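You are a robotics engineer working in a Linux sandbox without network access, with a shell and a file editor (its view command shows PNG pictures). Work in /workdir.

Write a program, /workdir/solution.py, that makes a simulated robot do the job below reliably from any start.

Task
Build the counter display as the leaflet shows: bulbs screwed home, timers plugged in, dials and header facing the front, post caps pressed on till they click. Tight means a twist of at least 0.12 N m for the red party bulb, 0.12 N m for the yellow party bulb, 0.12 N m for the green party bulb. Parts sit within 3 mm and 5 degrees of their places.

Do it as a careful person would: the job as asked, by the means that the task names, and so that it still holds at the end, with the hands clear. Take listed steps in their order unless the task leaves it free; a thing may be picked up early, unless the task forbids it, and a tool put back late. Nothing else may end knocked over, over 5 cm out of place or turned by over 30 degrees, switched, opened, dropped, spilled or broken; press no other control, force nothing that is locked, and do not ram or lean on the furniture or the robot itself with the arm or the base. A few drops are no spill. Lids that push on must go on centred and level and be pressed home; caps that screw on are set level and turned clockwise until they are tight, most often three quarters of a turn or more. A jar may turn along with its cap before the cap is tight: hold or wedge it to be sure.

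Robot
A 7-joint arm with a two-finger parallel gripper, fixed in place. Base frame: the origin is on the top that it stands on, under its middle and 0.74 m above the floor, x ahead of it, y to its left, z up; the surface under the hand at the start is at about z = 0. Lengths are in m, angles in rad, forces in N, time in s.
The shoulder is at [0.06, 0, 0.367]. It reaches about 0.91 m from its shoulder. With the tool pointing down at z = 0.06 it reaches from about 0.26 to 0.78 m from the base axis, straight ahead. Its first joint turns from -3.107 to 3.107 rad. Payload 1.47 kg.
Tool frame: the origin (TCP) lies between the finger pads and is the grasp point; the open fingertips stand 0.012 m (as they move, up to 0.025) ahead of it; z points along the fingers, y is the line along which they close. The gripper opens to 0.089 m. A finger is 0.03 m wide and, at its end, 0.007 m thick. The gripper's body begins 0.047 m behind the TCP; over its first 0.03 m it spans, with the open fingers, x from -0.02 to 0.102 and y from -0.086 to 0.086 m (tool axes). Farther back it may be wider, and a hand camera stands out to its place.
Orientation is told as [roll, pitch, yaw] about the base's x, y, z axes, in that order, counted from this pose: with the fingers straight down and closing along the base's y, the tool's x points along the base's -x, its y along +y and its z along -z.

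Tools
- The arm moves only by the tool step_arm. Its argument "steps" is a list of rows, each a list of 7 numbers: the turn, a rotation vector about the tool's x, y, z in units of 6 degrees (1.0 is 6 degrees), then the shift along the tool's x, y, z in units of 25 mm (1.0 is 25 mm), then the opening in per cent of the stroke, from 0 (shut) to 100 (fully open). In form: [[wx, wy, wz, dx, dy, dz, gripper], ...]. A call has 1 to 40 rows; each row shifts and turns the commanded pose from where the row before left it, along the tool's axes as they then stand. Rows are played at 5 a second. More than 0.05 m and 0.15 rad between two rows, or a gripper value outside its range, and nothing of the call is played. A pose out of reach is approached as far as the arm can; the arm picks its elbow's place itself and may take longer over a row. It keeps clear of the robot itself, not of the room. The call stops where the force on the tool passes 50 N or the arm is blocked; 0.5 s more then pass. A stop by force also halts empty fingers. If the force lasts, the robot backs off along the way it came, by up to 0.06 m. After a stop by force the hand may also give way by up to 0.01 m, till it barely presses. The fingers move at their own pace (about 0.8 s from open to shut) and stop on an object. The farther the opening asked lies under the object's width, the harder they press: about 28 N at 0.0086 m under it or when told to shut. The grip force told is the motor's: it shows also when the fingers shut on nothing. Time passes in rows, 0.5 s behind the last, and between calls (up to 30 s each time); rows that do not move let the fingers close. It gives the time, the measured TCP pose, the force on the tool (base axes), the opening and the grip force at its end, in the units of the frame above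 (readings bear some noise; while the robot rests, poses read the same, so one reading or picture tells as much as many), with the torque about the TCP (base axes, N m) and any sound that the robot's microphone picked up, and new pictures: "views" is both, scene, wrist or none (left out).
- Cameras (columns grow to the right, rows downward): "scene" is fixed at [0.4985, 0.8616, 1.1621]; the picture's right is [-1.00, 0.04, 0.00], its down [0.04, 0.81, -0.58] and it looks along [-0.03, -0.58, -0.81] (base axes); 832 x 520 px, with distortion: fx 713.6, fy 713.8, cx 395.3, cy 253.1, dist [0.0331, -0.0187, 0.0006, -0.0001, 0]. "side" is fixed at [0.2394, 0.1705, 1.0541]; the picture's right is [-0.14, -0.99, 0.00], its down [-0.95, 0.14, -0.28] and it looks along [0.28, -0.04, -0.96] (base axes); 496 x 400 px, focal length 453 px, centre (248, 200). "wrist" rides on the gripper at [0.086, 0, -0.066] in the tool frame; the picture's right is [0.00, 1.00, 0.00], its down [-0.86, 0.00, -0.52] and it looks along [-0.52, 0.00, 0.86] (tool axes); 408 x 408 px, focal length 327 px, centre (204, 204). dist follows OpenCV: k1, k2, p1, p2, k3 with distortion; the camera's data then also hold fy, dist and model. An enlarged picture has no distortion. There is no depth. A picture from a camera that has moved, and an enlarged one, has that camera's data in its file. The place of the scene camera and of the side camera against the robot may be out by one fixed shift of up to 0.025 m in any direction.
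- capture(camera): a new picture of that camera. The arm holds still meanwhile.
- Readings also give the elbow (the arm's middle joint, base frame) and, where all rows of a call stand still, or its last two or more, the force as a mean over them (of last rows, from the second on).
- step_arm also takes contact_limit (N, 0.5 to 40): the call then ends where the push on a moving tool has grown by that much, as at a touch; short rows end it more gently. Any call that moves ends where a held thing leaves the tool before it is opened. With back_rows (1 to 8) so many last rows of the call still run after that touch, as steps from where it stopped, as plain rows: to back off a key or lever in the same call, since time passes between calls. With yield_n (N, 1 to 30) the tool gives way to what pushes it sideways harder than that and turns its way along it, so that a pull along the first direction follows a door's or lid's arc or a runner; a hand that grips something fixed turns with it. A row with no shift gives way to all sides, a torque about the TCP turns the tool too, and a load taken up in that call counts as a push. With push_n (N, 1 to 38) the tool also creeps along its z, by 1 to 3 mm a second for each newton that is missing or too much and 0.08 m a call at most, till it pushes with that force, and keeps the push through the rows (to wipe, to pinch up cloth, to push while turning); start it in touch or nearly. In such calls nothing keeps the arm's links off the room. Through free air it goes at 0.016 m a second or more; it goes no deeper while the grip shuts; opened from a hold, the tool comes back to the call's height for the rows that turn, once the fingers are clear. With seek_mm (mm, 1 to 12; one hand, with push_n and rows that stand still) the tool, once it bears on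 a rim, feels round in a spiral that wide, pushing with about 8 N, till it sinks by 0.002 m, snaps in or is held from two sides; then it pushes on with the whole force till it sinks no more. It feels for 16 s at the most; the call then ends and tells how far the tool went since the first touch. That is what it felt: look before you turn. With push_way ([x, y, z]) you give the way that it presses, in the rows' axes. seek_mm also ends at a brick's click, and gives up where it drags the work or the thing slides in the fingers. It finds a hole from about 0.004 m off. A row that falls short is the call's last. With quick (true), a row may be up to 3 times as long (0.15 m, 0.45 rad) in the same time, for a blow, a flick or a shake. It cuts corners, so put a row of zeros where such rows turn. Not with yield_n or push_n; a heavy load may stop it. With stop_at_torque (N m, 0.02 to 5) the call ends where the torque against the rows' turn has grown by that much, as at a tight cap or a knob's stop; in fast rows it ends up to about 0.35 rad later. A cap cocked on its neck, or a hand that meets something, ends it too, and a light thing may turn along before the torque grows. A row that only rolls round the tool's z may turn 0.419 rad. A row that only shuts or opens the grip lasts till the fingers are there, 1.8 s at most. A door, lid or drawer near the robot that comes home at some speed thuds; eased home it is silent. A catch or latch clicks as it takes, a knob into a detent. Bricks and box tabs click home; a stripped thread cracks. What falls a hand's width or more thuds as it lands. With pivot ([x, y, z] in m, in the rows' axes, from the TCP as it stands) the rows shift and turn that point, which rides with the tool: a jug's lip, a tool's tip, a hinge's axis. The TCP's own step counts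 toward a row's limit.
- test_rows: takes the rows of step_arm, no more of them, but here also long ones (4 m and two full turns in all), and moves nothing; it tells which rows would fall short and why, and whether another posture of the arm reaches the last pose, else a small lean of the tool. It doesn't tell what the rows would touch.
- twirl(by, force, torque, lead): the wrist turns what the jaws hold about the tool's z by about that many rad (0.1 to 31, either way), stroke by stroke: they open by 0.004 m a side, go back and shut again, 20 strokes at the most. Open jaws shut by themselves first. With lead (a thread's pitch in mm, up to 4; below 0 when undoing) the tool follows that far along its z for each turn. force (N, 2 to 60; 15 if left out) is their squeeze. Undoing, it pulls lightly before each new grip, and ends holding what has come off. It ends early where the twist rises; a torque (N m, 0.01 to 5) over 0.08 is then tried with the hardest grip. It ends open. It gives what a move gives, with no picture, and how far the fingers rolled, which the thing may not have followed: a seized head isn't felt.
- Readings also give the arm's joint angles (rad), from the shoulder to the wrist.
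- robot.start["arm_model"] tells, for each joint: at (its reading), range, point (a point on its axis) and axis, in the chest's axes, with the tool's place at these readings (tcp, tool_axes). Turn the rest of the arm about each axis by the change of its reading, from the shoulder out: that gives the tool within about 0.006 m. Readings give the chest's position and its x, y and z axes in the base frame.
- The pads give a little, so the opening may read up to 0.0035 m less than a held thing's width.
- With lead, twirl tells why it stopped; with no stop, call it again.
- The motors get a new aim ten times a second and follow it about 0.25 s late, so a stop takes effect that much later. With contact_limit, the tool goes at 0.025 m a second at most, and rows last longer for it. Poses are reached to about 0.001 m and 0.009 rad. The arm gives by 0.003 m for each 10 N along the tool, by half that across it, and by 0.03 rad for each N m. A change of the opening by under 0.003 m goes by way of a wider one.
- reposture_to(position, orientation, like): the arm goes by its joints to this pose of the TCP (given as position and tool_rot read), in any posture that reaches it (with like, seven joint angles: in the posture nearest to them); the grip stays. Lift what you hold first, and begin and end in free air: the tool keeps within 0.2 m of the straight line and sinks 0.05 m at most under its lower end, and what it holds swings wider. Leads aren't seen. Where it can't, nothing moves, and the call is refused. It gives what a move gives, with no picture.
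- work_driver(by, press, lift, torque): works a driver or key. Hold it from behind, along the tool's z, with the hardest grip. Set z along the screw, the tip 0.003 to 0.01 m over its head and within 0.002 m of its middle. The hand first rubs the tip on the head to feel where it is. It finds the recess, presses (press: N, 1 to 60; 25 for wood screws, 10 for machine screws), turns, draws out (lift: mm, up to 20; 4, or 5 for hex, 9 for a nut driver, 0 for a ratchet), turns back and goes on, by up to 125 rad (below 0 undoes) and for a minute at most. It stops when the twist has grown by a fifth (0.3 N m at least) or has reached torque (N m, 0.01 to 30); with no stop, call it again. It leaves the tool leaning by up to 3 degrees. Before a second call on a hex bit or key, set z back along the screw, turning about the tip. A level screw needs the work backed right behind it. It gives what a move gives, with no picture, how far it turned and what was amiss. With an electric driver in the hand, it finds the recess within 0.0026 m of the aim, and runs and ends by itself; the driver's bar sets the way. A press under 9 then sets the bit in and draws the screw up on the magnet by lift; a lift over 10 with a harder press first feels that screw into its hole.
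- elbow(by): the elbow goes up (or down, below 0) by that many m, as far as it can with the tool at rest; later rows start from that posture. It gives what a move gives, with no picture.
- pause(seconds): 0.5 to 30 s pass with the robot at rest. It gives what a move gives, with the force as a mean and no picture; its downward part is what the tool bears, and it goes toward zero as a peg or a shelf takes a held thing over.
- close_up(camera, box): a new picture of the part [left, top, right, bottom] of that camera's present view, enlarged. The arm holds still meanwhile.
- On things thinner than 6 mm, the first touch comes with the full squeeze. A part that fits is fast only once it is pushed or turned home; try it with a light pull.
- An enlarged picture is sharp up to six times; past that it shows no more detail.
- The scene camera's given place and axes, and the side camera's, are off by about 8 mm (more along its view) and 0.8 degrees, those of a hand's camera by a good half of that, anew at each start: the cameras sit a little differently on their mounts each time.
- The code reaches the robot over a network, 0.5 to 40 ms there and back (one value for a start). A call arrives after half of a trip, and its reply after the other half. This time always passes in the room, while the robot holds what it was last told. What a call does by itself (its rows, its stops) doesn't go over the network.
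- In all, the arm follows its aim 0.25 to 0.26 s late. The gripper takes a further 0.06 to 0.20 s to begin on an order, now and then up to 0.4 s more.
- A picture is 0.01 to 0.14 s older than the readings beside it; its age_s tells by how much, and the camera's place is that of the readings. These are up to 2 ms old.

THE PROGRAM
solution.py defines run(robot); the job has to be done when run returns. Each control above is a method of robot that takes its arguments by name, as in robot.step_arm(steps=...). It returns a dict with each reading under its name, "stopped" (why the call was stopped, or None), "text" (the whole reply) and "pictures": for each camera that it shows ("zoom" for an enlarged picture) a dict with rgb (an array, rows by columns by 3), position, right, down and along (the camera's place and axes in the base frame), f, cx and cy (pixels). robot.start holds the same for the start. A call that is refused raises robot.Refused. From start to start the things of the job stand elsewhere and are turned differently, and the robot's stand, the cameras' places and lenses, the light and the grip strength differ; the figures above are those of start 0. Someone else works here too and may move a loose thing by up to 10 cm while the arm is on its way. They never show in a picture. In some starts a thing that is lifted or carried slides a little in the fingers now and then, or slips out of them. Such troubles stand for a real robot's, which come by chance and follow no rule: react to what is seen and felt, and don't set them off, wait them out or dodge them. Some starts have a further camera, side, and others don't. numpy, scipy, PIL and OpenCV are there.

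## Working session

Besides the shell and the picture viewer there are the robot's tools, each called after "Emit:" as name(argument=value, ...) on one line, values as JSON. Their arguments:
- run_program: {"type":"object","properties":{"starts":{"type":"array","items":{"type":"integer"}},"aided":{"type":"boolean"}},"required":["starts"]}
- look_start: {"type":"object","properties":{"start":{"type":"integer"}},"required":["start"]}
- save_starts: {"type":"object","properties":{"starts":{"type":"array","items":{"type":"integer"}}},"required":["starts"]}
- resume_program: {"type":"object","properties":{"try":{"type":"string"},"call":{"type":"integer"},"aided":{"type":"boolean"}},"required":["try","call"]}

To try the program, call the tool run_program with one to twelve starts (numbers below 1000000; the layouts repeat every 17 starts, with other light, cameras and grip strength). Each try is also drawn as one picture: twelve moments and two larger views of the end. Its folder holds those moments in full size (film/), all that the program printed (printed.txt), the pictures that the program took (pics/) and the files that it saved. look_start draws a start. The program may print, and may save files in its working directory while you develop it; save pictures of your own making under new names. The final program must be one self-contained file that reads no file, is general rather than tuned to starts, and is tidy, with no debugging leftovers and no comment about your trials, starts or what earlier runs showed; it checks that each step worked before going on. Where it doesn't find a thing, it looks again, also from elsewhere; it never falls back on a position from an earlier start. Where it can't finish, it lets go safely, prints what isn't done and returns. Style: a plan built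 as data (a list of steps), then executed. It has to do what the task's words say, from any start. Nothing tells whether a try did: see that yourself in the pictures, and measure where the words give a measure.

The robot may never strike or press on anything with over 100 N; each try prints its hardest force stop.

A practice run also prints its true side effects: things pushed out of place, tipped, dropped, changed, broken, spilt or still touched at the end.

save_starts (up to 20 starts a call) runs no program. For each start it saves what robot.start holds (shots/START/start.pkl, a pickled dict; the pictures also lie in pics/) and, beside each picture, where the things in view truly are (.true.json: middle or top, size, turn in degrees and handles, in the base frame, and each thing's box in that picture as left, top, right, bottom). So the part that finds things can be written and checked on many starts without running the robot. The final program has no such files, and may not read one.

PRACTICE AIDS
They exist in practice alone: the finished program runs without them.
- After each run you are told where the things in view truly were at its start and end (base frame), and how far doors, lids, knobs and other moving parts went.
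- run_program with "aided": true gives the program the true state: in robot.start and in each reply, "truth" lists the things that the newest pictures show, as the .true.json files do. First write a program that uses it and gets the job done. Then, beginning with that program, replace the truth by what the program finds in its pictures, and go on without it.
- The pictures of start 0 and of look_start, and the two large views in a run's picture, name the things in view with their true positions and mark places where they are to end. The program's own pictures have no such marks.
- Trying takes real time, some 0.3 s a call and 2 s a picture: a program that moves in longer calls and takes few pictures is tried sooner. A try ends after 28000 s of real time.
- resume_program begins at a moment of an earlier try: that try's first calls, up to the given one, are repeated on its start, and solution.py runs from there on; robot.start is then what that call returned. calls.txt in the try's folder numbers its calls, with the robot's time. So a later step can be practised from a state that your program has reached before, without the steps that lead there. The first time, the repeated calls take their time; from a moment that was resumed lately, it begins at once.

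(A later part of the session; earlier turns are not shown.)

```bash
cd /workdir; cat dev/src/80_build.py dev/src/90_main.py; cat dev/aid.py
```

```text
# ---------------------------------------------------------------- handling the parts

@dataclass
class Step:
    """Which kind of part goes where, and the methods that start it in its seat and bring it home.

    `mouth` is its pose in the kit frame as it enters its seat.
    """
    title: str
    kind: Kind
    mouth: np.ndarray
    start: str
    finish: str
    part: Part = None
    state: str = 'open'

    def goal(self, kit):
        return raised(kit @ self.mouth, -self.kind.sunk)


class Builder:
    HOVER, LIFT = 0.06, 0.04

    def __init__(self, robot):
        self.arm = Arm(robot)
        self.cell = Cell(self.arm)
        self.eyes = Eyes(self.cell)
        self.grip = self.taken_from = None
        self.misses = []

    def perform(self, step):
        """Carries out a step, trying again when something goes wrong; True once it is seen to be done."""
        lost = False
        for _ in range(10):
            try:
                if lost:
                    lost = False
                    self.eyes.retrace(step.part, (self.taken_from, raised(self.cell.kit @ step.mouth, -step.kind.fall)))
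                    step.state = 'started' if self.is_in_seat(step) else 'open'
                if step.state == 'open':
                    if not self.cell.held:
                        self.fetch(step)
                    getattr(self, step.start)(step)
                if step.state == 'started':
                    getattr(self, step.finish)(step)
                self.confirm(step)
                return True
            except Trouble as trouble:
                print(f'{step.title}: {trouble}')
                if isinstance(trouble, Lost):
                    self.release()
                    lost, step.part.seen = True, False
        return False

    def is_in_seat(self, step):
        """Whether the part was seen standing in its seat, if not all the way down."""
        part, kind = step.part, step.kind
        goal = kind.nearest(step.goal(self.cell.kit), part.pose)
        x, y, z = apply(inv(goal), part.pose[:3, 3])
        return part.seen and np.hypot(x, y) < 0.004 and z < kind.sunk and apart(goal, part.pose)[1] < 20 * DEG

    def confirm(self, step):
        """Looks whether the part is home.  If not, it is due for another push, or for a new start."""
        part, goal = step.part, step.goal(self.cell.kit)
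        part.fitted = self.eyes.inspect(part, goal)
        if part.fitted and step.state != 'started':
            step.state = 'done'
            return
        if not part.seen:
            self.eyes.refind_plinth()
            self.eyes.search(part)
        worth_a_push = self.is_in_seat(step) and (step.state != 'pressed' or step.kind.clicks)
        step.state = 'started' if worth_a_push else 'open'
        raise Trouble('it does not sit in its place')

    def look_over(self, plan):
        """Checks the whole display once more; gives the steps that have come undone."""
        cell, undone = self.cell, []
        cell.open_to(STROKE)
        views = [self.eyes.look_at(apply(cell.kit, (0, 0, 0.1)), 0.4, azimuth(cell.kit[:, 0]) + side, 35 * DEG, margin=0.04)
                 for side in (-30 * DEG, -150 * DEG)]
        for step in plan:
            if not self.eyes.shows_home(step.part, step.goal(cell.kit), views):
                try:
                    self.confirm(step)
                except Trouble:
                    undone.append(step)
        return undone

    def stand_back(self):
        """Lays down what is still in the hand, and takes the hand away from the display."""
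        if self.cell.held:
            self.set_down(self.taken_from)
        if self.cell.kit is not None:
            self.eyes.look_at(apply(self.cell.kit, 0.1 * Z), 0.4, margin=0.06)

    # ------------------------------------------------------------ picking up

    def rate_grips(self, part, grips, places, taking=False):
        """What each grip costs on each short way of the part (n, m, 4, 4), at whose first pose the hand comes or goes."""
        costs = np.zeros((len(grips), len(places)))
        openings = np.array([(grip.opening if taking else grip.width + 0.009, grip.width) for grip in grips])
        tools = np.array([grip.on(places) if taking else places @ grip.tool for grip in grips])
        for opening, width in np.unique(openings, axis=0):
            rows = (openings == (opening, width)).all(1)
            paths = tools[rows].reshape(-1, *places.shape[1:])
            paths = np.concatenate([paths[:, :1] @ pose(-self.HOVER * Z), paths], axis=1)
            balls = np.vstack([hand_balls(opening), finger_balls(width)[:8]])
            costs[rows] = self.cell.rate(paths, balls, self.cell.blocks(part)).reshape(-1, len(places))
        for miss in self.misses:
            costs += norm(tools[:, :, 0, :3] - miss[:3], axis=2) @ (0.1, 0, 0.1, 1) < 0.02
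        leans = tilt_of(tools[:, :, 0] @ DOWN)
        return costs + 0.5 * leans + leans ** 2

    def seatings(self, step, part, grips):
        """The ways to seat a part (its pose at the mouth, its leading corner, its way out of the seat), and their costs."""
        kind, ways, extras = step.kind, [], []
        for (turn, extra), corner in itertools.product([(turn, 0) for turn in kind.alike] + kind.makeshifts, kind.corners):
            mouth = self.cell.kit @ step.mouth @ turn
            extras.append(extra)
            ways.append((mouth, corner, [raised(mouth, -kind.depth), mouth @ kind.entering(corner, 0, -0.005),
                                         mouth @ kind.entering(corner, 0, kind.outlook)]))
        return ways, self.rate_grips(part, grips, np.array([way[2] for way in ways])) + extras

    def lifts(self, poses):
        return np.stack([poses, raised(poses, self.LIFT)], axis=1)

    def takings(self, part):
        """The ways to take a part up: the cost, its pose, and the grip."""
        poses = part.pose @ np.array(part.kind.alike)
        costs = self.rate_grips(part, part.kind.grips, self.lifts(poses), True)
        return [(row.min() + grip.cost, poses[row.argmin()], grip)
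                for row, grip in zip(costs, part.kind.grips) if np.isfinite(row.min())]

    def direct_moves(self, step, part, takings):
        """Moves that lead straight to the seat: the cost, the part, its pose, the grip, and its pose at the end."""
        ways, costs = self.seatings(step, part, [grip for *_, grip in takings])
        return [(cost + row.min(), part, T, grip, ways[row.argmin()][2][0]) for (cost, T, grip), row in zip(takings, costs)]

    def stopovers(self, step, part, takings):
        """Moves that lay the part down in the open, where it can be taken up for its seat, or else nearer to upright."""
        kind, moves = step.kind, []
        spots = self.cell.free_spots(part)
        seatings = self.seatings(step, part, kind.grips)[1].min(1) + [grip.cost for grip in kind.grips]
        for stage, rest in kind.rests:
            def handiest(offers, count):
                offers = [(cost + lean, T, grip, rest @ turn) for cost, T, grip in offers for turn in kind.alike
                          if (lean := tilt_of(rest @ turn @ grip.tool @ DOWN)) < 62 * DEG and np.isfinite(cost)]
                return sorted(offers, key=lambda offer: offer[0])[:count * (stage in kind.steady)]

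            layings, onward = handiest(takings, 5), np.full(len(spots), 20.0 + 6 * stage)
            for cost, _, grip, lying in handiest(zip(seatings, seatings, kind.grips), 12 * bool(layings)):
                onward = np.minimum(onward, cost + self.rate_grips(part, [grip], self.lifts(spots @ lying), True)[0])
            for cost, T, grip, lying in layings:
                row = self.rate_grips(part, [grip], self.lifts(spots @ lying))[0] + onward
                moves.append((cost + row.min(), part, T, grip, spots[row.argmin()] @ lying))
        return moves

    def choose(self, step):
        """The part to take next, the grip, and where to lay it down first if it cannot be seated like that."""
        parts = [step.part] if step.part else [part for part in self.cell.parts if part.kind is step.kind and not part.fitted]
        for part in parts:
            if not part.seen:
                self.eyes.search(part)
        if not any(part.seen for part in parts):
            raise Trouble('it is nowhere to be seen')
        takings = {part: self.takings(part) for part in parts if part.seen}
        for plan_moves in [self.direct_moves] + [self.stopovers] * bool(step.kind.steady):
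            moves = [move for part, ways in takings.items() if ways for move in plan_moves(step, part, ways)]
            for cost, part, T, grip, end in sorted(moves, key=lambda move: move[0])[:8]:
                if np.isfinite(cost) and self.arm.can_reach(grip.on(T)) and self.arm.can_reach(end @ grip.tool):
                    part.pose = T
                    return part, grip, end if plan_moves == self.stopovers else None
        self.eyes.review(parts[0].place)
        raise Trouble('there is no way to take hold of it')

    def fetch(self, step):
        """Picks a part up in a grip that will do for its seat."""
        cell, eyes = self.cell, self.eyes
        if isinstance(step.kind, Card):
            eyes.face(next(part for part in cell.parts if part.kind is step.kind))
        for _ in range(8):
            part, grip, stopover = self.choose(step)
            planned = part.pose
            cell.open_to(grip.opening)
            cell.travel(grip.on(planned) @ pose(-self.HOVER * Z))
            view = eyes.view()
            if not eyes.track(part, view):
                eyes.search(part, view)
            elif is_near(grip.on(planned), grip.on(part.pose), 0.006, 0.12):
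                step.part = part
                self.take(part, grip)
                if stopover is None:
                    return
                self.set_down(stopover)
        raise Trouble('it does not keep still')

    def take(self, part, grip):
        arm, target = self.arm, grip.on(part.pose)
        complaint = 'the hand met something on its way to the part'
        if arm.move(target @ pose(-0.05 * Z), target, pace=0.005, contact_limit=4):
            if carried(target[None], finger_balls(grip.width))[0, :, 2].min() < self.cell.level(part.place) + 0.006:
                arm.move(raised(target, -0.007), pace=0.001, contact_limit=2)
                arm.glide(raised(arm.tool, tip_reach(grip.width) - tip_reach(grip.opening) + 0.0003))
                target[2, 3] = arm.tool[2, 3]
            hold = pose(apply(inv(arm.tool), target[:3, 3]) * (1, 0, 1)) @ inv(grip.tool)
            arm.set_opening(0.0)
            complaint = 'the fingers did not close on the part'
            if 0.55 * grip.width < arm.gap < grip.width + 0.003:
                self.grip, self.taken_from, arm.width = grip, part.pose, grip.width
                self.cell.carry(part, hold)
                if arm.move(raised(arm.tool, self.LIFT), pace=0.005, contact_limit=20):
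                    return
                complaint = 'the part is stuck'
                self.release()
            arm.set_opening(grip.opening)
        self.misses.append(target)
        arm.glide(target @ pose(-self.HOVER * Z), pace=0.01)
        self.eyes.review(part.place)
        raise Trouble(complaint)

    # ------------------------------------------------------------ putting down

    def put(self, *poses, **options):
        """Moves the held part through poses; True if nothing stopped it."""
        return self.arm.move(*(T @ inv(self.cell.hold) for T in poses), **options)

    def sunk(self, mouth):
        return mouth[2, 3] - (self.arm.tool @ self.cell.hold)[2, 3]

    def release(self):
        """Notes that the hand is empty."""
        self.cell.held.pose, self.arm.width = self.arm.tool @ self.cell.hold, 0.0
        self.cell.carry(None, None)

    def let_go(self):
        self.release()
        self.arm.set_opening(self.grip.width + 0.009)
        self.withdraw()

    def withdraw(self):
        arm = self.arm
        goal = arm.tool @ pose(-0.055 * Z)
        arm.glide(goal, pace=0.015)
        if apart(arm.tool, goal)[0] > 0.004:
            arm.glide(goal, pace=0.015)

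    def feel(self):
        """Lets the held part, which bears on the rim of a hole, feel round for the way in."""
        arm = self.arm
        arm.play(arm.still(2), push_n=6, seek_mm=4, push_way=(-arm.tool[2, :3]).tolist())

    def present_grip(self):
        return Grip(inv(self.cell.hold), self.grip.width, 0, 0)

    def set_down(self, wish):
        """Lowers the held part till it touches, and lets go: as wished if the hand can, or else where there is room."""
        part, kind = self.cell.held, self.cell.held.kind
        options = [(0, wish)] + [(10 + stage, spot @ rest @ turn) for spot in self.cell.free_spots(part)
                                 for stage, rest in kind.rests if stage in kind.steady for turn in kind.alike]
        extras, places = map(np.array, zip(*options))
        T = places[np.argmin(self.rate_grips(part, [self.present_grip()], self.lifts(places))[0] + extras)]
        self.cell.travel(raised(T, self.LIFT) @ inv(self.cell.hold))
        if self.put(raised(T, 0.01), pace=0.005, contact_limit=4):
            self.put(raised(T, -0.01), pace=0.002, contact_limit=3)
        if self.sunk(T) < -0.004 and tilt_of(T) < 0.3 and not isinstance(kind, Card):
            self.feel()
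        self.let_go()

    # ------------------------------------------------------------ starting a part in its seat

    def line_up(self, step):
        """Brings the held part over its seat and looks at both; gives its pose at the mouth and the leading corner."""
        cell, eyes = self.cell, self.eyes
        for _ in range(4):
            hold, kit = cell.hold, cell.kit
            ways, costs = self.seatings(step, cell.held, [self.present_grip()])
            if not np.isfinite(costs.min()):
                break
            mouth, corner, way = ways[costs.argmin()]
            cell.travel(way[-1] @ inv(hold))
            view = eyes.view()
            if self.grip.width > 0.01:
                eyes.check_hold(view, self.grip.rolls)
            if not eyes.check_plinth(view):
                eyes.refind_plinth()
            elif is_near(hold, cell.hold, 0.008, 0.06):
                return cell.kit @ inv(kit) @ mouth, corner
        self.set_down(self.taken_from)
        raise Trouble('it lies badly in the hand')

    def push_in(self, step, mouth):
        """Pushes the part down as far as it goes with the force that suits it."""
        arm, kind = self.arm, step.kind
        if kind.depth - self.sunk(mouth) > 0.015:
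            arm.move(raised(arm.tool, self.sunk(mouth) - kind.depth + 0.005), pace=0.005, contact_limit=kind.push)
        for _ in range(3):
            arm.move(raised(arm.tool, self.sunk(mouth) - kind.depth - 0.012), pace=0.002, contact_limit=kind.push)
            if self.sunk(mouth) > kind.depth - (0.008 if kind.clicks else 0.002):
                break
< truncated lines 301-353 >
...turn self.let_go()
        arm.glide(raised(arm.tool, max(self.sunk(mouth), 0) + 0.03), pace=0.008)
        self.set_down(self.taken_from)
        raise Trouble('it does not find its groove')

    # ------------------------------------------------------------ bringing a part home

    def press_home(self, step):
        """Presses on the middle of the part's top with the tips of the shut fingers."""
        arm, cell, kind = self.arm, self.cell, step.kind
        cell.open_to(0.0)
        top = apply(step.goal(np.eye(4)), kind.top)
        leans = [spin(axis, lean) for axis in (X, Y) for lean in both_ways(0, 12, 24, 36)]
        tools = np.array([cell.kit @ hand_pose(top, side) @ lean @ pose(-tip_reach(0) * Z)
                          for side in (0, np.pi) for lean in leans])
        costs = cell.rate(np.stack([raised(tools, 0.04), tools], axis=1), hand_balls(0), cell.blocks(step.part), -0.002)
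        tool = tools[np.argmin(costs + 3 * tilt_of(tools @ DOWN))]
        above = raised(tool, 0.025 + step.part.pose[2, 3] - step.goal(cell.kit)[2, 3])
        cell.travel(above)
        arm.move(raised(tool, -0.01), pace=0.003, contact_limit=4)
        arm.move(raised(tool, -0.02), pace=0.001, contact_limit=kind.press - 6)
        step.state, step.part.pose = 'pressed', step.goal(cell.kit)
        arm.glide(raised(above, 0.02), pace=0.015)
        cell.open_to(0.06)

    def screw_home(self, step):
        """Turns a bulb clockwise, stroke by stroke, till it is tight; the camera keeps away from the robot."""
        arm, cell, kind = self.arm, self.cell, step.kind
        swing, wide, firm, twist = 1.5, 2 * kind.RADIUS + 0.012, 2 * kind.RADIUS - 0.0045, 0.2
        globe = apply(raised(step.goal(cell.kit), 0.006), kind.anchor)
        tool = hand_pose(globe, azimuth(globe - arm.chain.shoulder) + swing)
        cell.open_to(wide)
        cell.travel(raised(tool, self.HOVER))
        arm.picture()
        if not arm.move(tool, pace=0.005, contact_limit=4):
            self.withdraw()
            return
        for _ in range(12):
            arm.opening = firm
            nudge_in = [[0, 0, 0, 0, 0, 0.0007 / 0.025, arm.per_cent()]]
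            tight = not arm.play(arm.still() + nudge_in + arm.roll(2 * swing, 0.2), stop_at_torque=twist)
            tight = tight and not arm.play(arm.roll(0.5, 0.04), stop_at_torque=twist)
            arm.set_opening(wide)
            if tight:
                step.state, step.part.pose = 'home', step.goal(cell.kit)
                return self.withdraw()
            back = wrap(azimuth(tool[:, 0]) - azimuth(arm.tool[:, 0]) - swing) + swing
            arm.play(arm.roll(-back, 0.4))
            arm.glide(tool)
        self.withdraw()
        raise Trouble('it does not get tight')


# ---------------------------------------------------------------- the job

BULBS = {'red': Bulb(RED), 'yellow': Bulb(YELLOW), 'green': Bulb(GREEN)}
TICKETS = {'red': Ticket(RED), 'yellow': Ticket(YELLOW), 'green': Ticket(GREEN)}
TIMER, POST, HEADER, CAP = Timer(), Post(), Header(BLUE), Cap(ORANGE)
SIDES = ('left', 'right')
POST_TOP = PLINTH_TOP + Post.LENGTH

# The places that the kit board has for its parts; they only tell where to look first.
HOMES = ([(BULBS[colour], pose((0.245, y, BOARD_TOP))) for colour, y in zip(BULBS, (0.16, -0.02, 0.07))]
         + [(TIMER, pose((0.36, y, BOARD_TOP + 0.003))) for y in (0.015, 0.145)]
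         + [(TICKETS[colour], pose((-0.245, y, BOARD_TOP))) for colour, y in zip(TICKETS, (0.115, 0.185, 0.045))]
         + [(POST, pose((-0.325, y, BOARD_TOP))) for y in (0.03, 0.13)]
         + [(HEADER, pose((-0.395, 0.09, BOARD_TOP), np.pi / 2 * Z))]
         + [(CAP, pose((x, -0.045, BOARD_TOP))) for x in (-0.31, -0.24)])


def make_plan():
    """The leaflet's steps in their order."""
    return ([Step(f'screw in the {colour} bulb', BULBS[colour], pose(top), 'lower_in', 'screw_home')
             for colour, top in zip(BULBS, LAMPS)]
            + [Step(f'plug in the {side} timer', TIMER, pose(top), 'lower_in', 'press_home')
               for side, top in zip(SIDES, OUTLETS)]
            + [Step(f'slot in the {colour} ticket', TICKETS[colour], pose(top), 'slide_in', 'press_home')
               for colour, top in zip(TICKETS, SLOTS)]
            + [Step(f'stand up the {side} post', POST, pose(top) @ turn, 'lower_in', 'press_home')
               for side, top, turn in zip(SIDES, SLEEVES, turns(2))]
            + [Step('slide in the header', HEADER, pose((0, SLEEVES[0][1], POST_TOP)), 'slide_in', 'press_home')]
            + [Step(f'press on the {side} cap', CAP, pose((*top[:2], POST_TOP)), 'lower_in', 'press_home')
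               for side, top in zip(SIDES, SLEEVES)])


def build(builder, plan):
    builder.eyes.survey(HOMES)
    if all(builder.perform(step) for step in plan):
        for step in builder.look_over(plan):
            builder.perform(step)


def run(robot):
    plan, builder = make_plan(), Builder(robot)
    for stage in (lambda: build(builder, plan), builder.stand_back):
        try:
            stage()
        except (Trouble, robot.Refused) as trouble:
            print(f'Stopped: {trouble}')
    left = [step.title for step in plan if step.state != 'done']
    print('Not done: ' + '; '.join(left) if left else 'The display is built.')
import pickle,time,traceback
np.set_printoptions(suppress=True,precision=1,linewidth=170)
LAY=[(.4428,.0809,-135),(.4074,.0452,-135),(.256,.12,-90),(.256,.32,-90),(.256,-.18,-90),(.256,.02,-90)]
NAMES={**{k:c+' party bulb' for c,k in BULBS.items()},**{k:c+' price ticket' for c,k in TICKETS.items()},TIMER:'dial timer',POST:'grooved post',HEADER:'header board',CAP:'post cap'}
MID={Bulb:.0392,Timer:.028,Ticket:.018,Post:.0885,Header:.065,Cap:.009}
MAXCALLS,MAXREAL=900,3600
class Runaway(Exception): pass
def ticket_no(tag):
    import os
    for i in range(99):
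        try: os.mkdir('/tmp/var_%s_%d'%(tag,i));return i
        except FileExistsError: pass
class Spy:
    """Logs what truly happens."""
    def __init__(self,robot):
        self._r=robot;self.start=robot.start;self.Refused=robot.Refused;self.n=0;self.things=[dict(t) for t in robot.start.get('truth',[])];self.rel=None;self.time=0;self.builder=None;self.t0=time.time();self.pics=0
    def __getattr__(self,name):
        f=getattr(self._r,name)
        def call(**kw):
            if self.n>MAXCALLS or time.time()-self.t0>MAXREAL: raise Runaway()
            self.n+=1;self.pics+=name in('capture','close_up')
            try: r=f(**kw)
            except self.Refused as e: print('  ~refused',self.n,name,str(e)[:200]);raise
            self.watch(name,r);return r
        return call
    def kit(self,p): 
        K=self.builder.cell.board;return (1000*apply(inv(K),p)).round() if K is not None else p
    def watch(self,name,r):
        self.time=r.get('time',self.time)
        if r.get('heard'): print('  ~heard',self.n,name,r['heard'])
        if r.get('stopped') and 'as much as was asked' not in r['stopped'] and 'torque asked' not in r['stopped']: print('  ~stopped',self.n,name,r['stopped'][:150])
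        if 'truth' not in r: return
        cell=self.builder.cell;arm=cell.arm
        tool=pose(r['position'], Rotation.from_euler('xyz', r['tool_rot']).as_rotvec()) @ DOWN if 'position' in r else arm.tool
        held=cell.held;used=set()
        if held is None: self.rel=None
        for t in r['truth']:
            same=[(norm(np.subtract(o['centre'],t['centre'])),i) for i,o in enumerate(self.things) if o['name']==t['name'] and i not in used]
            rel=apply(inv(tool),t['centre'])
            inhand=held is not None and NAMES[held.kind]==t['name'] and norm(rel-apply(cell.hold,MID[type(held.kind)]*Z))<0.035
            if inhand and self.rel is not None: i=self.rel[0]
            else:
                same=[x for x in same if self.rel is None or x[1]!=self.rel[0]] or same
                if not same or (min(same)[0]>0.03 and len([o for o in self.things if o['name']==t['name']])<sum(NAMES[k]==t['name'] for k,_ in HOMES)): self.things.append(dict(t));used.add(len(self.things)-1);continue
                i=min(same)[1]
            used.add(i);o=self.things[i];d=norm(np.subtract(o['centre'],t['centre']))
            if inhand:
                if self.rel is None: self.rel=(i,rel)
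                if norm(rel-self.rel[1])>0.0025: print('  ~slide',self.n,name,t['name'],(1000*(rel-self.rel[1])).round(1),'tilt',t['tilt']);self.rel=(i,rel)
            elif (d>0.0045 or abs(t['tilt']-o['tilt'])>3) and name!='twirl': print('  ~moved',self.n,name,'t=%.0f'%self.time,t['name'],self.kit(o['centre']),'->',self.kit(t['centre']),'yaw',o['yaw'],t['yaw'],'tilt',t['tilt'],'tcp',self.kit(tool[:3,3]))
            self.things[i]=dict(t)
    def off(self,part,goal):
        c=apply(goal,MID[type(part.kind)]*Z);t=min([t for t in self.things if t['name']==NAMES[part.kind]],key=lambda t:norm(c-t['centre']));return 1000*self.builder.cell.kit[:3,:3].T@(t['centre']-c)
    def err(self,part):
        c=apply(part.pose,MID[type(part.kind)]*Z);ts=[t for t in self.things if t['name']==NAMES[part.kind]]
        if not ts: return ''
        t=min(ts,key=lambda t:norm(c-t['centre']));yaw=np.arctan2(part.pose[1,0],part.pose[0,0])
        per=2*np.pi/len(part.kind.alike);dy=(yaw-t['yaw']*DEG+per/2)%per-per/2
        return 'err %s yaw %s tilt %.1f/%d'%(1000*self.builder.cell.kit[:3,:3].T@(c-t['centre']),'-' if isinstance(part.kind,Bulb) else round(dy/DEG),tilt_of(part.pose)/DEG,t['tilt'])
def wrap_method(cls,name,after):
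    f=getattr(cls,name)
    def g(self,*a,**k):
        r=f(self,*a,**k);after(self,r,*a);return r
    setattr(cls,name,g)
SPY=None;LAST={};DUMP=[]
_fit=fit
def fit(*a,**k):
    LAST['fit']=r=_fit(*a,**k);return r
_View=View.__init__
def _vi(self,picture,*a):
    _View(self,picture,*a);self.n=SPY.n if SPY else 0;self.picture=picture
View.__init__=_vi
def dump(tag,eyes,views,part):
    cell=eyes.cell;ix=lambda p:None if p is None else cell.parts.index(p)
    pickle.dump(dict(tag=tag,views=[(v.picture,v.fingers) for v in views],mount=eyes.mount,balance=eyes.balance,kit=cell.kit,board=cell.board,poses=[p.pose for p in cell.parts],fitted=[p.fitted for p in cell.parts],seen=[p.seen for p in cell.parts],part=ix(part),held=ix(cell.held),hold=cell.hold,tool=cell.arm.tool,gap=cell.arm.gap,truth=[dict(t) for t in SPY.things]),open('d%04d_%s%s.pkl'%(views[0].n,tag,'' if part is None else ix(part)),'wb'))
_track=Eyes.track
def track(self,part,view):
    dump('spot',self,[view],part);r=_track(self,part,view);q=settle([view],part.kind,part.pose,0)[1]
    print(' spot',view.n,NAMES[part.kind],r,SPY.err(part),'sup %.2f n %d'%(q.support,q.count));return r
Eyes.track=track
_spot=Eyes.spot
def spot(self,part,view,tried):
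    t=time.process_time();r=_spot(self,part,view,tried);print(' find',view.n,NAMES[part.kind],r,SPY.err(part),'cpu %.1f'%(time.process_time()-t));return r
Eyes.spot=spot
_study=Eyes.study
def study(self,part,centre):
    n=SPY.n;t=time.process_time();r=_study(self,part,centre);vs=[v for v in DUMP if v.n>n];vs and dump('study',self,vs,part);q=settle(vs,part.kind,part.pose,0)[1]
    print(' study',n,'-',SPY.n,NAMES[part.kind],r,'at',SPY.kit(centre),'views',len(vs),SPY.err(part),'sup %.2f n %d'%(q.support,q.count),'cpu %.0f'%(time.process_time()-t));return r
Eyes.study=study
_view=Eyes.view
def view_(self,box=None):
    v=_view(self,box);DUMP.append(v);del DUMP[:-4];return v
Eyes.view=view_
_ch=Eyes.check_hold
def ch(self,r,*a):
    h=self.cell.hold;_ch(self,r,*a);cell=self.cell;h2=cell.hold;cell.hold=h;dump('hold',self,[v for v in DUMP if v.n>=r.n],cell.held);cell.hold=h2
    cell.held.pose=self.arm.tool@cell.hold
    print(' hold',r.n,'foot shift',1000*(cell.hold-h)[:3,3],'turn',turn_of(cell.hold@inv(h))/DEG,SPY.err(cell.held),'sup %.2f n %d'%(LAST['fit'].support,LAST['fit'].count));return r
Eyes.check_hold=ch
_cp=Eyes.check_plinth
def cp(self,view):
    k=self.cell.kit;r=_cp(self,view);d=1000*(inv(k)@self.cell.kit)[:2,3]
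    if norm(d)>0.5 or LAST['fit'].support<0.5: print('  plinth',d,'sup %.2f n %d'%(LAST['fit'].support,LAST['fit'].count))
    return r
Eyes.check_plinth=cp
wrap_method(Builder,'choose',lambda s,r,step:print(' choose',SPY.n,'lean %d seat %d roll %d w %d'%(round(tilt_of(r[1].on(r[0].pose)@DOWN)/DEG),round(tilt_of(r[1].tool@DOWN)/DEG),round(r[1].tip/DEG),1000*r[1].width),'' if r[2] is None else 'stopover %s tilt %d'%(SPY.kit(r[2][:3,3]),tilt_of(r[2])/DEG)))
wrap_method(Builder,'push_in',lambda s,r,step,mouth:print(' sunk',SPY.n,'%.1f of %.1f'%(1000*s.sunk(mouth),1000*step.kind.depth)))
_play=Arm.play
def play(self,rows,**k):
    r=_play(self,rows,**k)
    if 'stop_at_torque' in k: print(' stroke' if r else ' tight',SPY.n,'twist %.2f'%self.twist,'F',self.force,'gap %.1f'%(1000*self.gap),'q7 %.2f'%self.q[6],'tcp',1000*apply(inv(SPY.builder.cell.kit),self.tool[:3,3]),[t['centre'][2] for t in SPY.things if 'bulb' in t['name'] and norm(t['centre']-self.tool[:3,3])<.04])
    return r
Arm.play=play
_mis=misplacement
_insp=Eyes.inspect
def insp(self,part,goal):
    n=SPY.n;r=_insp(self,part,goal);vs=[v for v in DUMP if v.n>n];dump('confirm',self,vs,part);print(' confirm',SPY.n,r,'views',len(vs),'%.2f'%LAST.pop('mis',9),SPY.err(part),'true off',SPY.off(part,goal),'sup %.2f n %d'%(LAST['fit'].support,LAST['fit'].count));return r
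Eyes.inspect=insp
def misplacement(*a):
    LAST['mis']=r=_mis(*a);return r
_put=Builder.put
def put(self,*a,**k):
    r=_put(self,*a,**k)
    if not r: print('  touch',SPY.n,'foot',1000*apply(inv(self.cell.kit),(self.arm.tool@self.cell.hold)[:3,3]),'goal',1000*apply(inv(self.cell.kit),a[-1][:3,3]),'F',self.arm.force)
    return r
Builder.put=put
wrap_method(Eyes,'align',lambda s,r,views:len(views)==6 and print(' align',len(views),'sup %.2f n %d'%(r.support,r.count),'kit',1000*s.cell.kit[:2,3],'%.2f'%(np.arctan2(s.cell.kit[1,0],s.cell.kit[0,0])/DEG),'mount',1000*s.mount[:3,3],1000*turn_of(s.mount)))
def setup(robot):
    global SPY
    SPY=Spy(robot);SPY.builder=b=Builder(SPY);return b
_perform=Builder.perform
def perform(self,step):
    if ONLY and not any(w in step.title for w in ONLY): return True
    print('==',step.title,'call',SPY.n,'t=%.0f'%SPY.time)
    r=_perform(self,step)
    if not r and self.cell.held: self.set_down(self.taken_from)
    return True
Builder.perform=perform
def run(robot):
    builder=setup(robot);plan=make_plan();bad=[]
    try:
        builder.eyes.survey(HOMES)
        for step in plan: builder.perform(step)
        if all(s.state=='done' for s in plan):
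            print('== look over call',SPY.n)
            for step in builder.look_over(plan): builder.perform(step)
        builder.stand_back()
    except Exception as e: traceback.print_exc(file=__import__('sys').stdout,limit=-3);bad.append(repr(e))
    print(' '*2900+'NOT DONE',[s.title for s in plan if s.state!='done' and (not ONLY or any(w in s.title for w in ONLY))],bad,'calls',SPY.n,'real',round(time.time()-SPY.t0),'cpu',round(time.process_time()),'pics',SPY.pics)
ONLY=()
```

```bash
cd /workdir; sed -n 296,358p dev/src/80_build.py; cat dev/ed.py dev/plan_test.py dev/dump.py
```

```text
            arm.move(raised(arm.tool, self.sunk(mouth) - kind.depth + 0.005), pace=0.005, contact_limit=kind.push)
        for _ in range(3):
            arm.move(raised(arm.tool, self.sunk(mouth) - kind.depth - 0.012), pace=0.002, contact_limit=kind.push)
            if self.sunk(mouth) > kind.depth - (0.008 if kind.clicks else 0.002):
                break

    def lower_in(self, step):
        """Lowers the held part into the mouth of its seat, feeling for it if need be, and pushes it in."""
        arm, kind = self.arm, step.kind
        arm.clicked = False
        for aside in (0, 0.0007, -0.0007):
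            mouth = self.line_up(step)[0] @ pose(aside * Y)
            if self.put(raised(mouth, 0.007), pace=0.005, contact_limit=kind.touch + 2):
                self.put(raised(mouth, -kind.probe), pace=0.0015, contact_limit=kind.touch)
            if self.sunk(mouth) < kind.bite and not isinstance(kind, Card):
                self.feel()
            if self.sunk(mouth) > kind.bite:
                self.push_in(step, mouth)
                step.state = 'home' if (arm.clicked if kind.clicks else kind.depth == kind.sunk) else 'started'
                return self.let_go()
            arm.glide(raised(arm.tool, max(self.sunk(mouth), 0) + 0.02), pace=0.008)
        self.set_down(self.taken_from)
        raise Trouble('it does not find its seat')

    def slide_in(self, step):
        """Hooks one lower corner of a card into its groove, brings it up to the groove's end, levels it and lowers it."""
        arm, kind = self.arm, step.kind
        if self.grip.width > 0.01:
            return self.lower_in(step)
        mouth, corner = self.line_up(step)

        def hang(inset, height, slope=1.0, **options):
            return self.put(pose(aside * mouth[:3, 1]) @ mouth @ kind.entering(corner, inset, height, slope), **options)

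        def corner_place():
            x, _, z = apply(inv(mouth) @ arm.tool @ self.cell.hold, corner * kind.HALF * X)
            return kind.HALF - corner * x, z

        height = -kind.HOOK
        for aside in (0, 0.001, -0.001, 0):
            hang(0.004, 0.008, pace=0.008)
            if hang(0.004, height, pace=0.0015, contact_limit=3.5):
                break
        else:
            height = corner_place()[1] + 0.004
            hang(0.004, height)
        stops = [np.inf]
        while len(stops) < 5 and not hang(-0.007, height, pace=0.0007, contact_limit=1 + len(stops) / 2):
            stops.append(corner_place()[0])
            if abs(stops[-1]) < 0.0012 or abs(stops[-1] - stops[-2]) < 0.0007:
                hang(stops[-1] + 0.0007, height, 0, turn=kind.SLOPE / 10, contact_limit=4)
                hang(stops[-1] + 0.0007, max(-0.02, 0.003 - kind.depth), 0, pace=0.002, contact_limit=4)
                if self.sunk(mouth) > 0.003:
                    self.push_in(step, mouth)
                break
        if self.sunk(mouth) > 0.65 * kind.depth:
            step.state = 'home'
            return self.let_go()
        arm.glide(raised(arm.tool, max(self.sunk(mouth), 0) + 0.03), pace=0.008)
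        self.set_down(self.taken_from)
        raise Trouble('it does not find its groove')

    # ------------------------------------------------------------ bringing a part home
def sub(f,a,b,n=1):
    f={'0':'00_head','1':'10_kin','2':'20_arm','3':'30_vision','4':'40_kit','5':'50_parts','6':'60_cell','7':'70_eyes','8':'80_build','9':'90_main'}.get(f,f)
    f='/workdir/dev/aid.py' if f=='aid' else '/workdir/dev/src/%s.py'%f
    s=open(f).read(); assert a in s,(f,a); open(f,'w').write(s.replace(a,b,n))
def cut(f,a,b,new):
    """replace from a up to (not including) b"""
    f={'0':'00_head','1':'10_kin','2':'20_arm','3':'30_vision','4':'40_kit','5':'50_parts','6':'60_cell','7':'70_eyes','8':'80_build','9':'90_main'}.get(f,f)
    f='/workdir/dev/aid.py' if f=='aid' else '/workdir/dev/src/%s.py'%f
    s=open(f).read(); i=s.index(a); j=s.index(b,i) if b else len(s); open(f,'w').write(s[:i]+new+s[j:])
from util import *
class R:
    def __init__(s,n): s.start=pickle.load(open(f'/workdir/shots/{n}/start.pkl','rb'))
def make(n):
    b=Builder(R(n));b.arm.can_reach=lambda T:True;b.eyes.lay_out(true_kit(n),HOMES)
    def no(*a): pass
    b.eyes.review=no;return b
def desc(b,r):
    p,g,s=r;return 'lean %d seat %d w%d d%.0f%s'%(round(tilt_of(g.on(p.pose)@DOWN)/DEG),round(tilt_of(g.tool@DOWN)/DEG),1000*g.width,g.cost*10,'' if s is None else ' STOP %s tilt %d'%((1000*apply(inv(b.cell.kit),s[:3,3])[:2]).round(),tilt_of(s)/DEG))
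def through(b,step,part=None):
    out=[]
    for k in range(4):
        t=time.time()
        try: r=b.choose(step)
        except Trouble as e: out.append('FAIL');break
        out.append(desc(b,r)+' (%.0fs)'%(time.time()-t))
        if r[2] is None: break
        r[0].pose=r[2]
    else: out.append('LOOP')
    return out,r[0] if 'FAIL' not in out else None
if __name__=='__main__':
  for n in map(int,sys.argv[1:]):
    b=make(n);print('layout',n,end=': ')
    for step in make_plan():
        out,p=through(b,step);print(step.title.split()[-1],*out,end=' | ')
        if p: p.pose=step.goal(b.cell.kit);p.fitted=True
        if step.finish=='screw_home':
            globe=apply(raised(step.goal(b.cell.kit),.006),step.kind.anchor);o=azimuth(globe-b.arm.chain.shoulder)
            T=np.array([hand_pose(globe,o+s) for s in (1.5,0,-1.5,-2)]);q,ok=b.arm.chain.solve(T)
            print('screw',ok.all(),'%.0f'%(1000*room(T,hand_balls(.056),b.cell.blocks(p)).min()),len(b.cell.exits(raised(T[0],.06),q[0],hand_balls(.056),b.cell.blocks())),end=' | ')
    print()
from util import *
class FakeArm: pass
def load(f):
    d=pickle.load(open(f,'rb'));cell=Cell.__new__(Cell);cell.kit,cell.board=d['kit'],d['board']
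    cell.parts=[Part(k,T,se,fi) for (k,_),T,fi,se in zip(HOMES,d['poses'],d['fitted'],d.get('seen',[True]*13))]
    cell.held=None if d['held'] is None else cell.parts[d['held']];cell.hold=d['hold'];cell.arm=FakeArm();cell.arm.tool=d['tool'];cell.arm.gap=d['gap']
    eyes=Eyes(cell);eyes.mount,eyes.balance=d['mount'],d['balance'];part=None if d['part'] is None else cell.parts[d['part']];views=[]
    for pic,fingers in d['views']:
        v=View(pic,eyes.mount,eyes.balance);v.fingers=fingers;views.append(eyes.focus(v,part))
    return d,eyes,views,part
NAMES={**{k:c+' party bulb' for c,k in BULBS.items()},**{k:c+' price ticket' for c,k in TICKETS.items()},TIMER:'dial timer',POST:'grooved post',HEADER:'header board',CAP:'post cap'}
MID={Bulb:.0392,Timer:.028,Ticket:.018,Post:.0885,Header:.065,Cap:.009}
def truth(d,part,T=None):
    T=part.pose if T is None else T;c=apply(T,MID[type(part.kind)]*Z)
    t=min([t for t in d['truth'] if t['name']==NAMES[part.kind]],key=lambda t:norm(c-t['centre']))
    return t,pose(t['centre'],t['yaw']*DEG*Z)@pose(-MID[type(part.kind)]*Z)
def err(d,part,T=None):
    T=part.pose if T is None else T;t,G=truth(d,part,T);c=apply(T,MID[type(part.kind)]*Z)
    return 'err(own) %s turn %s tilt/%d'%(1000*G[:3,:3].T@(c-t['centre']),turn_of(inv(G)@T)/DEG,t['tilt'])
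```

```bash
cd /workdir; cat dev/src/30_vision.py; ls runs | tail -30; cat dev/brief.py
```

```text
# ---------------------------------------------------------------- fitting shapes to pictures

BRIGHT = np.ones(3) / 3


class View:
    """A picture, its camera, and the blocks that may stand between the camera and what it looks at."""

    def __init__(self, picture, mount=np.eye(4), balance=1.0):
        self.rgb = (picture['rgb'] * balance).astype(np.float32)
        self.size = np.array(self.rgb.shape[1::-1])
        self.given = camera_pose(picture)
        self.pose = self.given @ mount
        self.focal = np.array([picture['f'], picture.get('fy', picture['f'])])
        self.centre = np.array([picture['cx'], picture['cy']]) - 0.5
        self.bend = np.array(picture.get('dist', (0.0, 0.0)))[:2]
        self.screens = []

    def pixels(self, points):
        """Where points given in the camera's frame show."""
        flat = points[..., :2] / np.maximum(points[..., 2:], 1e-3)
        r2 = np.minimum((flat * flat).sum(-1, keepdims=True), 1)
        return self.centre + self.focal * flat * (1 + self.bend[0] * r2 + self.bend[1] * r2 * r2)

    def project(self, points):
        return self.pixels(apply(inv(self.pose), points))

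    def on_level(self, pixels, height):
        """The points at that height which show at the pixels."""
        flat = (np.asarray(pixels) - self.centre) / self.focal
        r2 = (flat * flat).sum(-1, keepdims=True)
        rays = np.concatenate([flat / (1 + self.bend[0] * r2 + self.bend[1] * r2 * r2), np.ones_like(r2)], axis=-1)
        eye, rays = self.pose[:3, 3], rays @ self.pose[:3, :3].T
        return eye + rays * (height - eye[2]) / np.minimum(rays[..., 2:], -1e-3)

    def inside(self, pixels, border=1):
        return ((pixels >= border) & (pixels <= self.size - 1 - border)).all(-1)

    def colours(self, pixels):
        flat = pixels.reshape(len(pixels), -1, 2).astype(np.float32)
        found = cv2.remap(self.rgb, flat, None, cv2.INTER_LINEAR, borderMode=cv2.BORDER_REPLICATE)
        return found.reshape(*pixels.shape[:-1], 3)

    def look_up(self, image, points):
        """Values of a one-channel image at points of the base frame; 0 outside the picture."""
        pixels = self.project(points)
        column, row = np.moveaxis(np.clip(np.rint(pixels), 0, self.size - 1).astype(int), -1, 0)
        return image[row, column] * self.inside(pixels)

    def sees(self, points):
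        return self.inside(self.project(points), 3) & ~screened(self.pose[:3, 3], points, self.screens)

    def box_around(self, points, border=6):
        """A box for close_up that holds the points."""
        pixels = self.project(points)
        low, high = pixels.min(0) - border, pixels.max(0) + border
        half = np.minimum(self.size * max(((high - low) / self.size).max(), 1 / 6), self.size) / 2
        middle = np.clip((low + high) / 2, half, self.size - half)
        return np.rint(np.r_[middle - half, middle + half]).astype(int).tolist()


def screened(eye, points, blocks):
    """Which of the points are hidden from the eye by a block."""
    if not blocks:
        return np.zeros(len(points), bool)
    poses, halves, roundings = map(np.array, zip(*blocks))
    origins, ways = (eye - poses[:, None, :3, 3]) @ poses[:, :3, :3], (points - eye) @ poses[:, :3, :3]
    ways[np.abs(ways) < 1e-9] = 1e-9
    middle, half = -origins / ways, (halves + roundings[:, None])[:, None] / np.abs(ways)
    end = 1 - 0.002 / norm(points - eye, axis=1)
    return (np.maximum((middle - half).max(2), 0) < np.minimum((middle + half).min(2), end)).any(0)


def meeting(views, pixels, near):
    """The point that shows at these pixels of the views; as far as they leave that open, it keeps near a given one."""
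    normal, known = 0.01 * np.eye(3), 0.01 * near
    for view, pixel in zip(views, pixels):
        eye = view.pose[:3, 3]
        way = unit(view.on_level(pixel, 0) - eye)
        across = np.eye(3) - np.outer(way, way)
        normal, known = normal + across, known + across @ eye
    return np.linalg.solve(normal, known)


# An edge is a row of 13 numbers: a point, the edge's direction there, a direction that leads out of the shape, the
# mix of red, green and blue that is stronger inside than outside, and 1 if that mix may just as well be weaker.
NO_EDGES = np.zeros((0, 13))


def edges(points, along, outward, mix, either=0):
    count = len(points)
    return np.hstack([np.broadcast_to(part, (count, width))
                      for part, width in ((points, 3), (along, 3), (outward, 3), (mix, 3), (either, 1))])


def line(a, b, outward, mix, count, trim=0.12, either=0):
    a, b = np.array(a, float), np.array(b, float)
    return edges(a + np.linspace(trim, 1 - trim, count)[:, None] * (b - a), unit(b - a), outward, mix, either)


def ring(centre, radius, mix, count, normal=Z, either=0):
    first = unit(np.cross(normal, X if abs(normal[0]) < 0.9 else Y))
    angles = np.arange(count)[:, None] * 2 * np.pi / count
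    outward = np.cos(angles) * first + np.sin(angles) * np.cross(normal, first)
    return edges(np.add(centre, radius * outward), np.cross(normal, outward), outward, mix, either)


def frame(centre, half_x, half_y, mix, count, trim=0.15):
    """The four sides of a level rectangle."""
    return np.vstack([line(np.add(centre, out - along), np.add(centre, out + along), unit(out), mix, count, trim)
                      for out, along in ((half_x * X, half_y * Y), (-half_x * X, half_y * Y),
                                         (half_y * Y, half_x * X), (-half_y * Y, half_x * X))])


def skyline(rim, eye):
    """Those edges of a top face whose side wall is turned away from the eye."""
    return rim[((rim[:, :3] - eye) * rim[:, 6:9]).sum(1) > -0.01]


def near_side(rim, eye):
    return rim[(unit(eye - rim[:, :3]) * rim[:, 6:9]).sum(1) > 0.1]


def ball_outline(centre, radius, eye, mix, count):
    way, distance = unit(eye - centre), norm(eye - centre)
    return ring(centre + way * radius ** 2 / distance, radius * np.sqrt(1 - (radius / distance) ** 2), mix, count, way)


def cone_outline(foot, head, eye, mix, count, either=0):
    """The two flanks of a cone round the z axis, given by its height and radius at either end."""
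    (z0, r0), (z1, r1) = foot, head
    slope = (r1 - r0) / (z1 - z0)
    share = (r0 + slope * (eye[2] - z0)) / max(norm(eye[:2]), 1e-6)
    if abs(share) >= 1:
        return NO_EDGES
    sides = [apply(spin(Z, azimuth(eye) + way * np.arccos(share)), X) for way in (-1, 1)]
    return np.vstack([line(r0 * side + z0 * Z, r1 * side + z1 * Z, side - slope * Z, mix, count, either=either)
                      for side in sides])


def placed(T, shape):
    return np.hstack([apply(T, shape[:, :3]), shape[:, 3:6] @ T[:3, :3].T, shape[:, 6:9] @ T[:3, :3].T, shape[:, 9:]])


def box_outline(centre, half, eye, mix, spacing, rounding=0.0, either=0):
    """The silhouette of a box; `half` includes the rounding."""
    found, axes, half = [NO_EDGES], np.eye(3), np.array(half, float)
    for i, j, k in ((0, 1, 2), (1, 2, 0), (2, 0, 1)):
        for a, b in itertools.product((-1, 1), repeat=2):
            corner = np.add(centre, a * (half[j] - rounding) * axes[j] + b * (half[k] - rounding) * axes[k])
            way = eye - corner
            if (a * way[j] > rounding) != (b * way[k] > rounding):
                outward = unit(np.cross(axes[i], way))
                outward *= np.sign(outward @ (a * axes[j] + b * axes[k]))
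                middle, reach = corner + rounding * outward, (half[i] - rounding) * axes[i]
                count = int(np.clip(2 * half[i] / spacing, 2, 24))
                found.append(line(middle - reach, middle + reach, outward, mix, count, max(0.3 / count, 0.04), either))
    return np.vstack(found)


def edge_pixels(view, shape, T):
    """Pixels of the edges of a shape that stands at T in the camera's frame, and their outward normals."""
    at = view.pixels(apply(T, shape[:, :3]))
    along = view.pixels(apply(T, shape[:, :3] + 1e-4 * shape[:, 3:6])) - at
    outward = view.pixels(apply(T, shape[:, :3] + 1e-4 * shape[:, 6:9])) - at
    normals = unit(along[:, ::-1] * (1, -1))
    return at, normals * np.sign((normals * outward).sum(1))[:, None]


def contrasts(view, shape, at, normals, reach):
    """How strong an edge of the right kind is at each offset along the normals."""
    step = max(0.5, reach / 16)
    count = int(np.ceil(reach / step)) + 4
    offsets = np.arange(-count, count + 1) * step
    spots = at[:, None, None] + offsets[:, None, None] * normals[:, None, None] \
        + np.array([-1.2, 0, 1.2])[:, None] * (normals[:, ::-1] * (1, -1))[:, None, None]
    colours = view.colours(spots).mean(2)
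    slope = -gaussian_filter1d(np.einsum('nkc,nc->nk', colours, shape[:, 9:12]), 1.6, axis=1, order=1) / step
    slope = np.where(shape[:, 12:] > 0, np.abs(slope), slope) * view.inside(spots[:, :, 1])
    level = 12 + colours.mean((1, 2))[:, None]
    return offsets[3:-3], (slope * max(1, step) / level)[:, 3:-3]


def best_shift(view, shape, at, normals, reach, steps=14):
    """The shift of the whole outline, in pixels, that lays it best on the picture's edges, and how well."""
    step = max(1.0, reach / steps)
    span = np.arange(-reach, reach + step / 2, step)
    shifts = np.stack(np.meshgrid(span, span), -1).reshape(-1, 2)
    spots, across = at[:, None] + shifts, (1.0 + step / 2) * normals[:, None]
    inner, outer = view.colours(spots - across), view.colours(spots + across)
    step_down = np.einsum('nkc,nc->nk', inner - outer, shape[:, 9:12]) / (12 + (inner + outer).mean(-1) / 2)
    step_down = np.where(shape[:, 12:] > 0, np.abs(step_down), step_down) * view.inside(spots)
    scores = np.clip(step_down, -0.1, 0.25).mean(0)
    return shifts[scores.argmax()], scores.max()


def match_edges(view, outline, T, reach, slide=0.0):
    """Visible edge points of a shape at T in the camera's frame, their matches in the picture, and which are good."""
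    shape = outline(inv(T)[:3, 3])
    shape = shape[view.sees(apply(view.pose @ T, shape[:, :3]))]
    if len(shape) < 4:
        return np.zeros((0, 3)), np.zeros((0, 2)), np.zeros((0, 2)), np.zeros(0, bool)
    at, normals = edge_pixels(view, shape, T)
    scale = view.focal[0] / np.median(apply(T, shape[:, :3])[:, 2])
    if slide:
        at = at + best_shift(view, shape, at, normals, slide * scale)[0]
    offsets, strength = contrasts(view, shape, at, normals, max(1.5, reach * scale))
    peaks = (strength[:, 1:-1] >= strength[:, :-2]) & (strength[:, 1:-1] >= strength[:, 2:])
    best = (strength[:, 1:-1] * peaks * (1 - 0.5 * (offsets[1:-1] / offsets[-1]) ** 2)).argmax(1)
    rows = np.arange(len(best))
    before, top, after = (strength[rows, best + i] for i in range(3))
    fraction = np.clip(0.5 * (before - after) / np.minimum(before - 2 * top + after, -1e-9), -0.5, 0.5)
    offset = offsets[best + 1] + fraction * (offsets[1] - offsets[0])
    return shape[:, :3], at + offset[:, None] * normals, normals, peaks[rows, best] & (top > 0.015)


@dataclass
class Fit:
    """Fitted parameters, the number of edges in view, and how many of them the pictures bear out."""
    values: np.ndarray
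    tried: int
    count: int

    @property
    def support(self):
        return self.count / max(self.tried, 1)

    @property
    def merit(self):
        return self.count * self.support


def fit(terms, spread, reaches, slide=0.0):
    """Parameters, starting from zero with the given spread, that lay outlines on pictures.

    A term is a view, an outline, and a function from the parameters to the shape's pose in that camera's frame.
    """
    spread = np.array(spread, float)
    values, tweak = np.zeros(len(spread)), np.eye(len(spread)) * 1e-6
    for turn, reach in enumerate(reaches):
        matches = [match_edges(view, outline, place(values), reach, slide if turn == 0 else 0)
                   for view, outline, place in terms]
        good = np.concatenate([match[3] for match in matches])
        metres = np.concatenate([apply(place(values), match[0])[:, 2] / view.focal[0]
                                 for (view, _, place), match in zip(terms, matches)])
        noise = np.hypot(0.3, 6e-5 / metres)

        def misses(trial):
            return np.concatenate([((view.pixels(apply(place(trial), points)) - found) * normals).sum(1)
                                   for (view, _, place), (points, found, normals, _) in zip(terms, matches)])

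        miss = misses(values)
        slopes = np.array([misses(values + change) - miss for change in tweak]).T * 1e6
        step = np.zeros(len(spread))
        for softness in ((8, 3, 1, 1) if turn == 0 and slide else (2, 1, 1, 1)):
            weights = good / noise ** 2 / (1 + ((miss + slopes @ step) / softness / (noise + 0.2 * reach / metres)) ** 2)
            normal = (slopes.T * weights) @ slopes + np.diag(spread ** -2)
            step = -np.linalg.solve(normal, (slopes.T * weights) @ miss + values / spread ** 2)
        values = values + step
    close = good & (np.abs(miss + slopes @ step) < 3 * noise)
    return Fit(values, len(close), int(close.sum()))


def nudge(values):
    return pose(values[:3], values[3:6])


def fit_pose(views, outline, guess, shift, turn, reaches, slide=0.0, pivot=None):
    """The pose near the guess that fits the views; `shift` and `turn` are its spreads in the pivot's frame."""
    pivot = guess if pivot is None else pivot
    rest = inv(pivot) @ guess
    terms = [(view, outline, lambda values, seen=inv(view.pose) @ pivot: seen @ nudge(values) @ rest) for view in views]
    result = fit(terms, np.r_[np.broadcast_to(shift, 3), np.broadcast_to(turn, 3)], reaches, slide)
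    return pivot @ nudge(result.values) @ rest, result


def ramp(values, low, high):
    return np.clip((values - low) / (high - low), 0, 1)


012_start13
013_start9
014_start9
015_start9
016_start9
017_start14
017_start2
017_start3
017_start7
019_start14
019_start2
020_start13
020_start14
020_start2
020_start3
021_start14
021_start2
022_start0
022_start14
022_start2
022_start3
022_start6
022_start7
023_start17
023_start19
023_start20
023_start23
023_start24
023_start31
024_start24
"""compact view of a run's log: only what is out of the ordinary"""
import sys,re,glob,os
LIM=int(os.environ.get('LIM',3))
import numpy as np
def vec(l,key):
    m=re.search(key+r' \[([^\]]*)\]',l);return np.array(m.group(1).split(),float) if m else np.zeros(3)
for r in sys.argv[1:]:
  for d in sorted(glob.glob('/workdir/runs/%03d_start%s'%(int(r.split(':')[0]),(r+':*').split(':')[1]))):
    print('#####',d);head=head0=None;CNT={};began=False;pend=[];streak=0
    for l in open(d+'/printed.txt'):
        l=re.sub(r' +',' ',l.rstrip());s=l.strip()
        if not s: continue
        if s.startswith('=='): head=head0=s;began=True;continue
        w=s.split()[0];show=True
        if w=='spot': show=(' False ' in s and began) or (' True ' in s and np.abs(vec(s,'err')).max()>(2 if began else 8))
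        elif w=='hold': show=np.abs(vec(s,'err')).max()>1.5 or np.abs(vec(s,'shift')).max()>2.5 or np.abs(vec(s,'turn')).max()>3
        elif w=='confirm': show=' False ' in s or 'views 1' not in s or float(s.split()[5])>0.7 or np.abs(vec(s,'true off')).max()>1.5
        elif w=='choose': show='stopover' in s
        elif w=='stroke': show=np.abs(vec(s,'F')).max()>6
        elif w=='tight': show=False
        elif w in('find','study'): show=' False ' in s or np.abs(vec(s,'err')).max()>(7 if w=='find' else 2)
        elif w=='sunk': a=s.split();show=abs(float(a[2])-float(a[4]))>(5 if a[4]=='19.0' else 2)
        elif w=='plinth': show=np.abs(vec(s,'plinth')).max()>1.3
        elif w=='~heard': show='snap' not in s
        elif w=='align': show=float(s.split()[3])<0.85
        elif w=='touch': show=not(head and ('ticket' in head or 'header' in head) and abs((vec(s,'foot')-vec(s,'goal'))[2])<0.9 and 2.5<abs((vec(s,'foot')-vec(s,'goal'))[0])<10)
        if 'torque grew' in s: show=False
        if w in('spot','find','study') and ' False ' in s:
            streak+=1;show=show and streak<6 and w!='find' and not(w=='spot' and streak>1)
        elif 'nowhere' not in s:
            if streak>5: print('   (%d failed looks)'%streak)
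            streak=0
        if w=='~heard' and 'thud' in s: show=False
        l=l.replace('; the commanded pose is now the measured one','').replace(' step_arm','').replace(' price','').replace(' party','')
        if show:
            key=(head0,w if w[0]=='~' or w in('stroke','touch','spot','find','study','hold','confirm') else s);CNT[key]=CNT.get(key,0)+1;show=CNT[key]<=LIM
        if show:
            if head: print(head);head=None
            print(l[:175])
```

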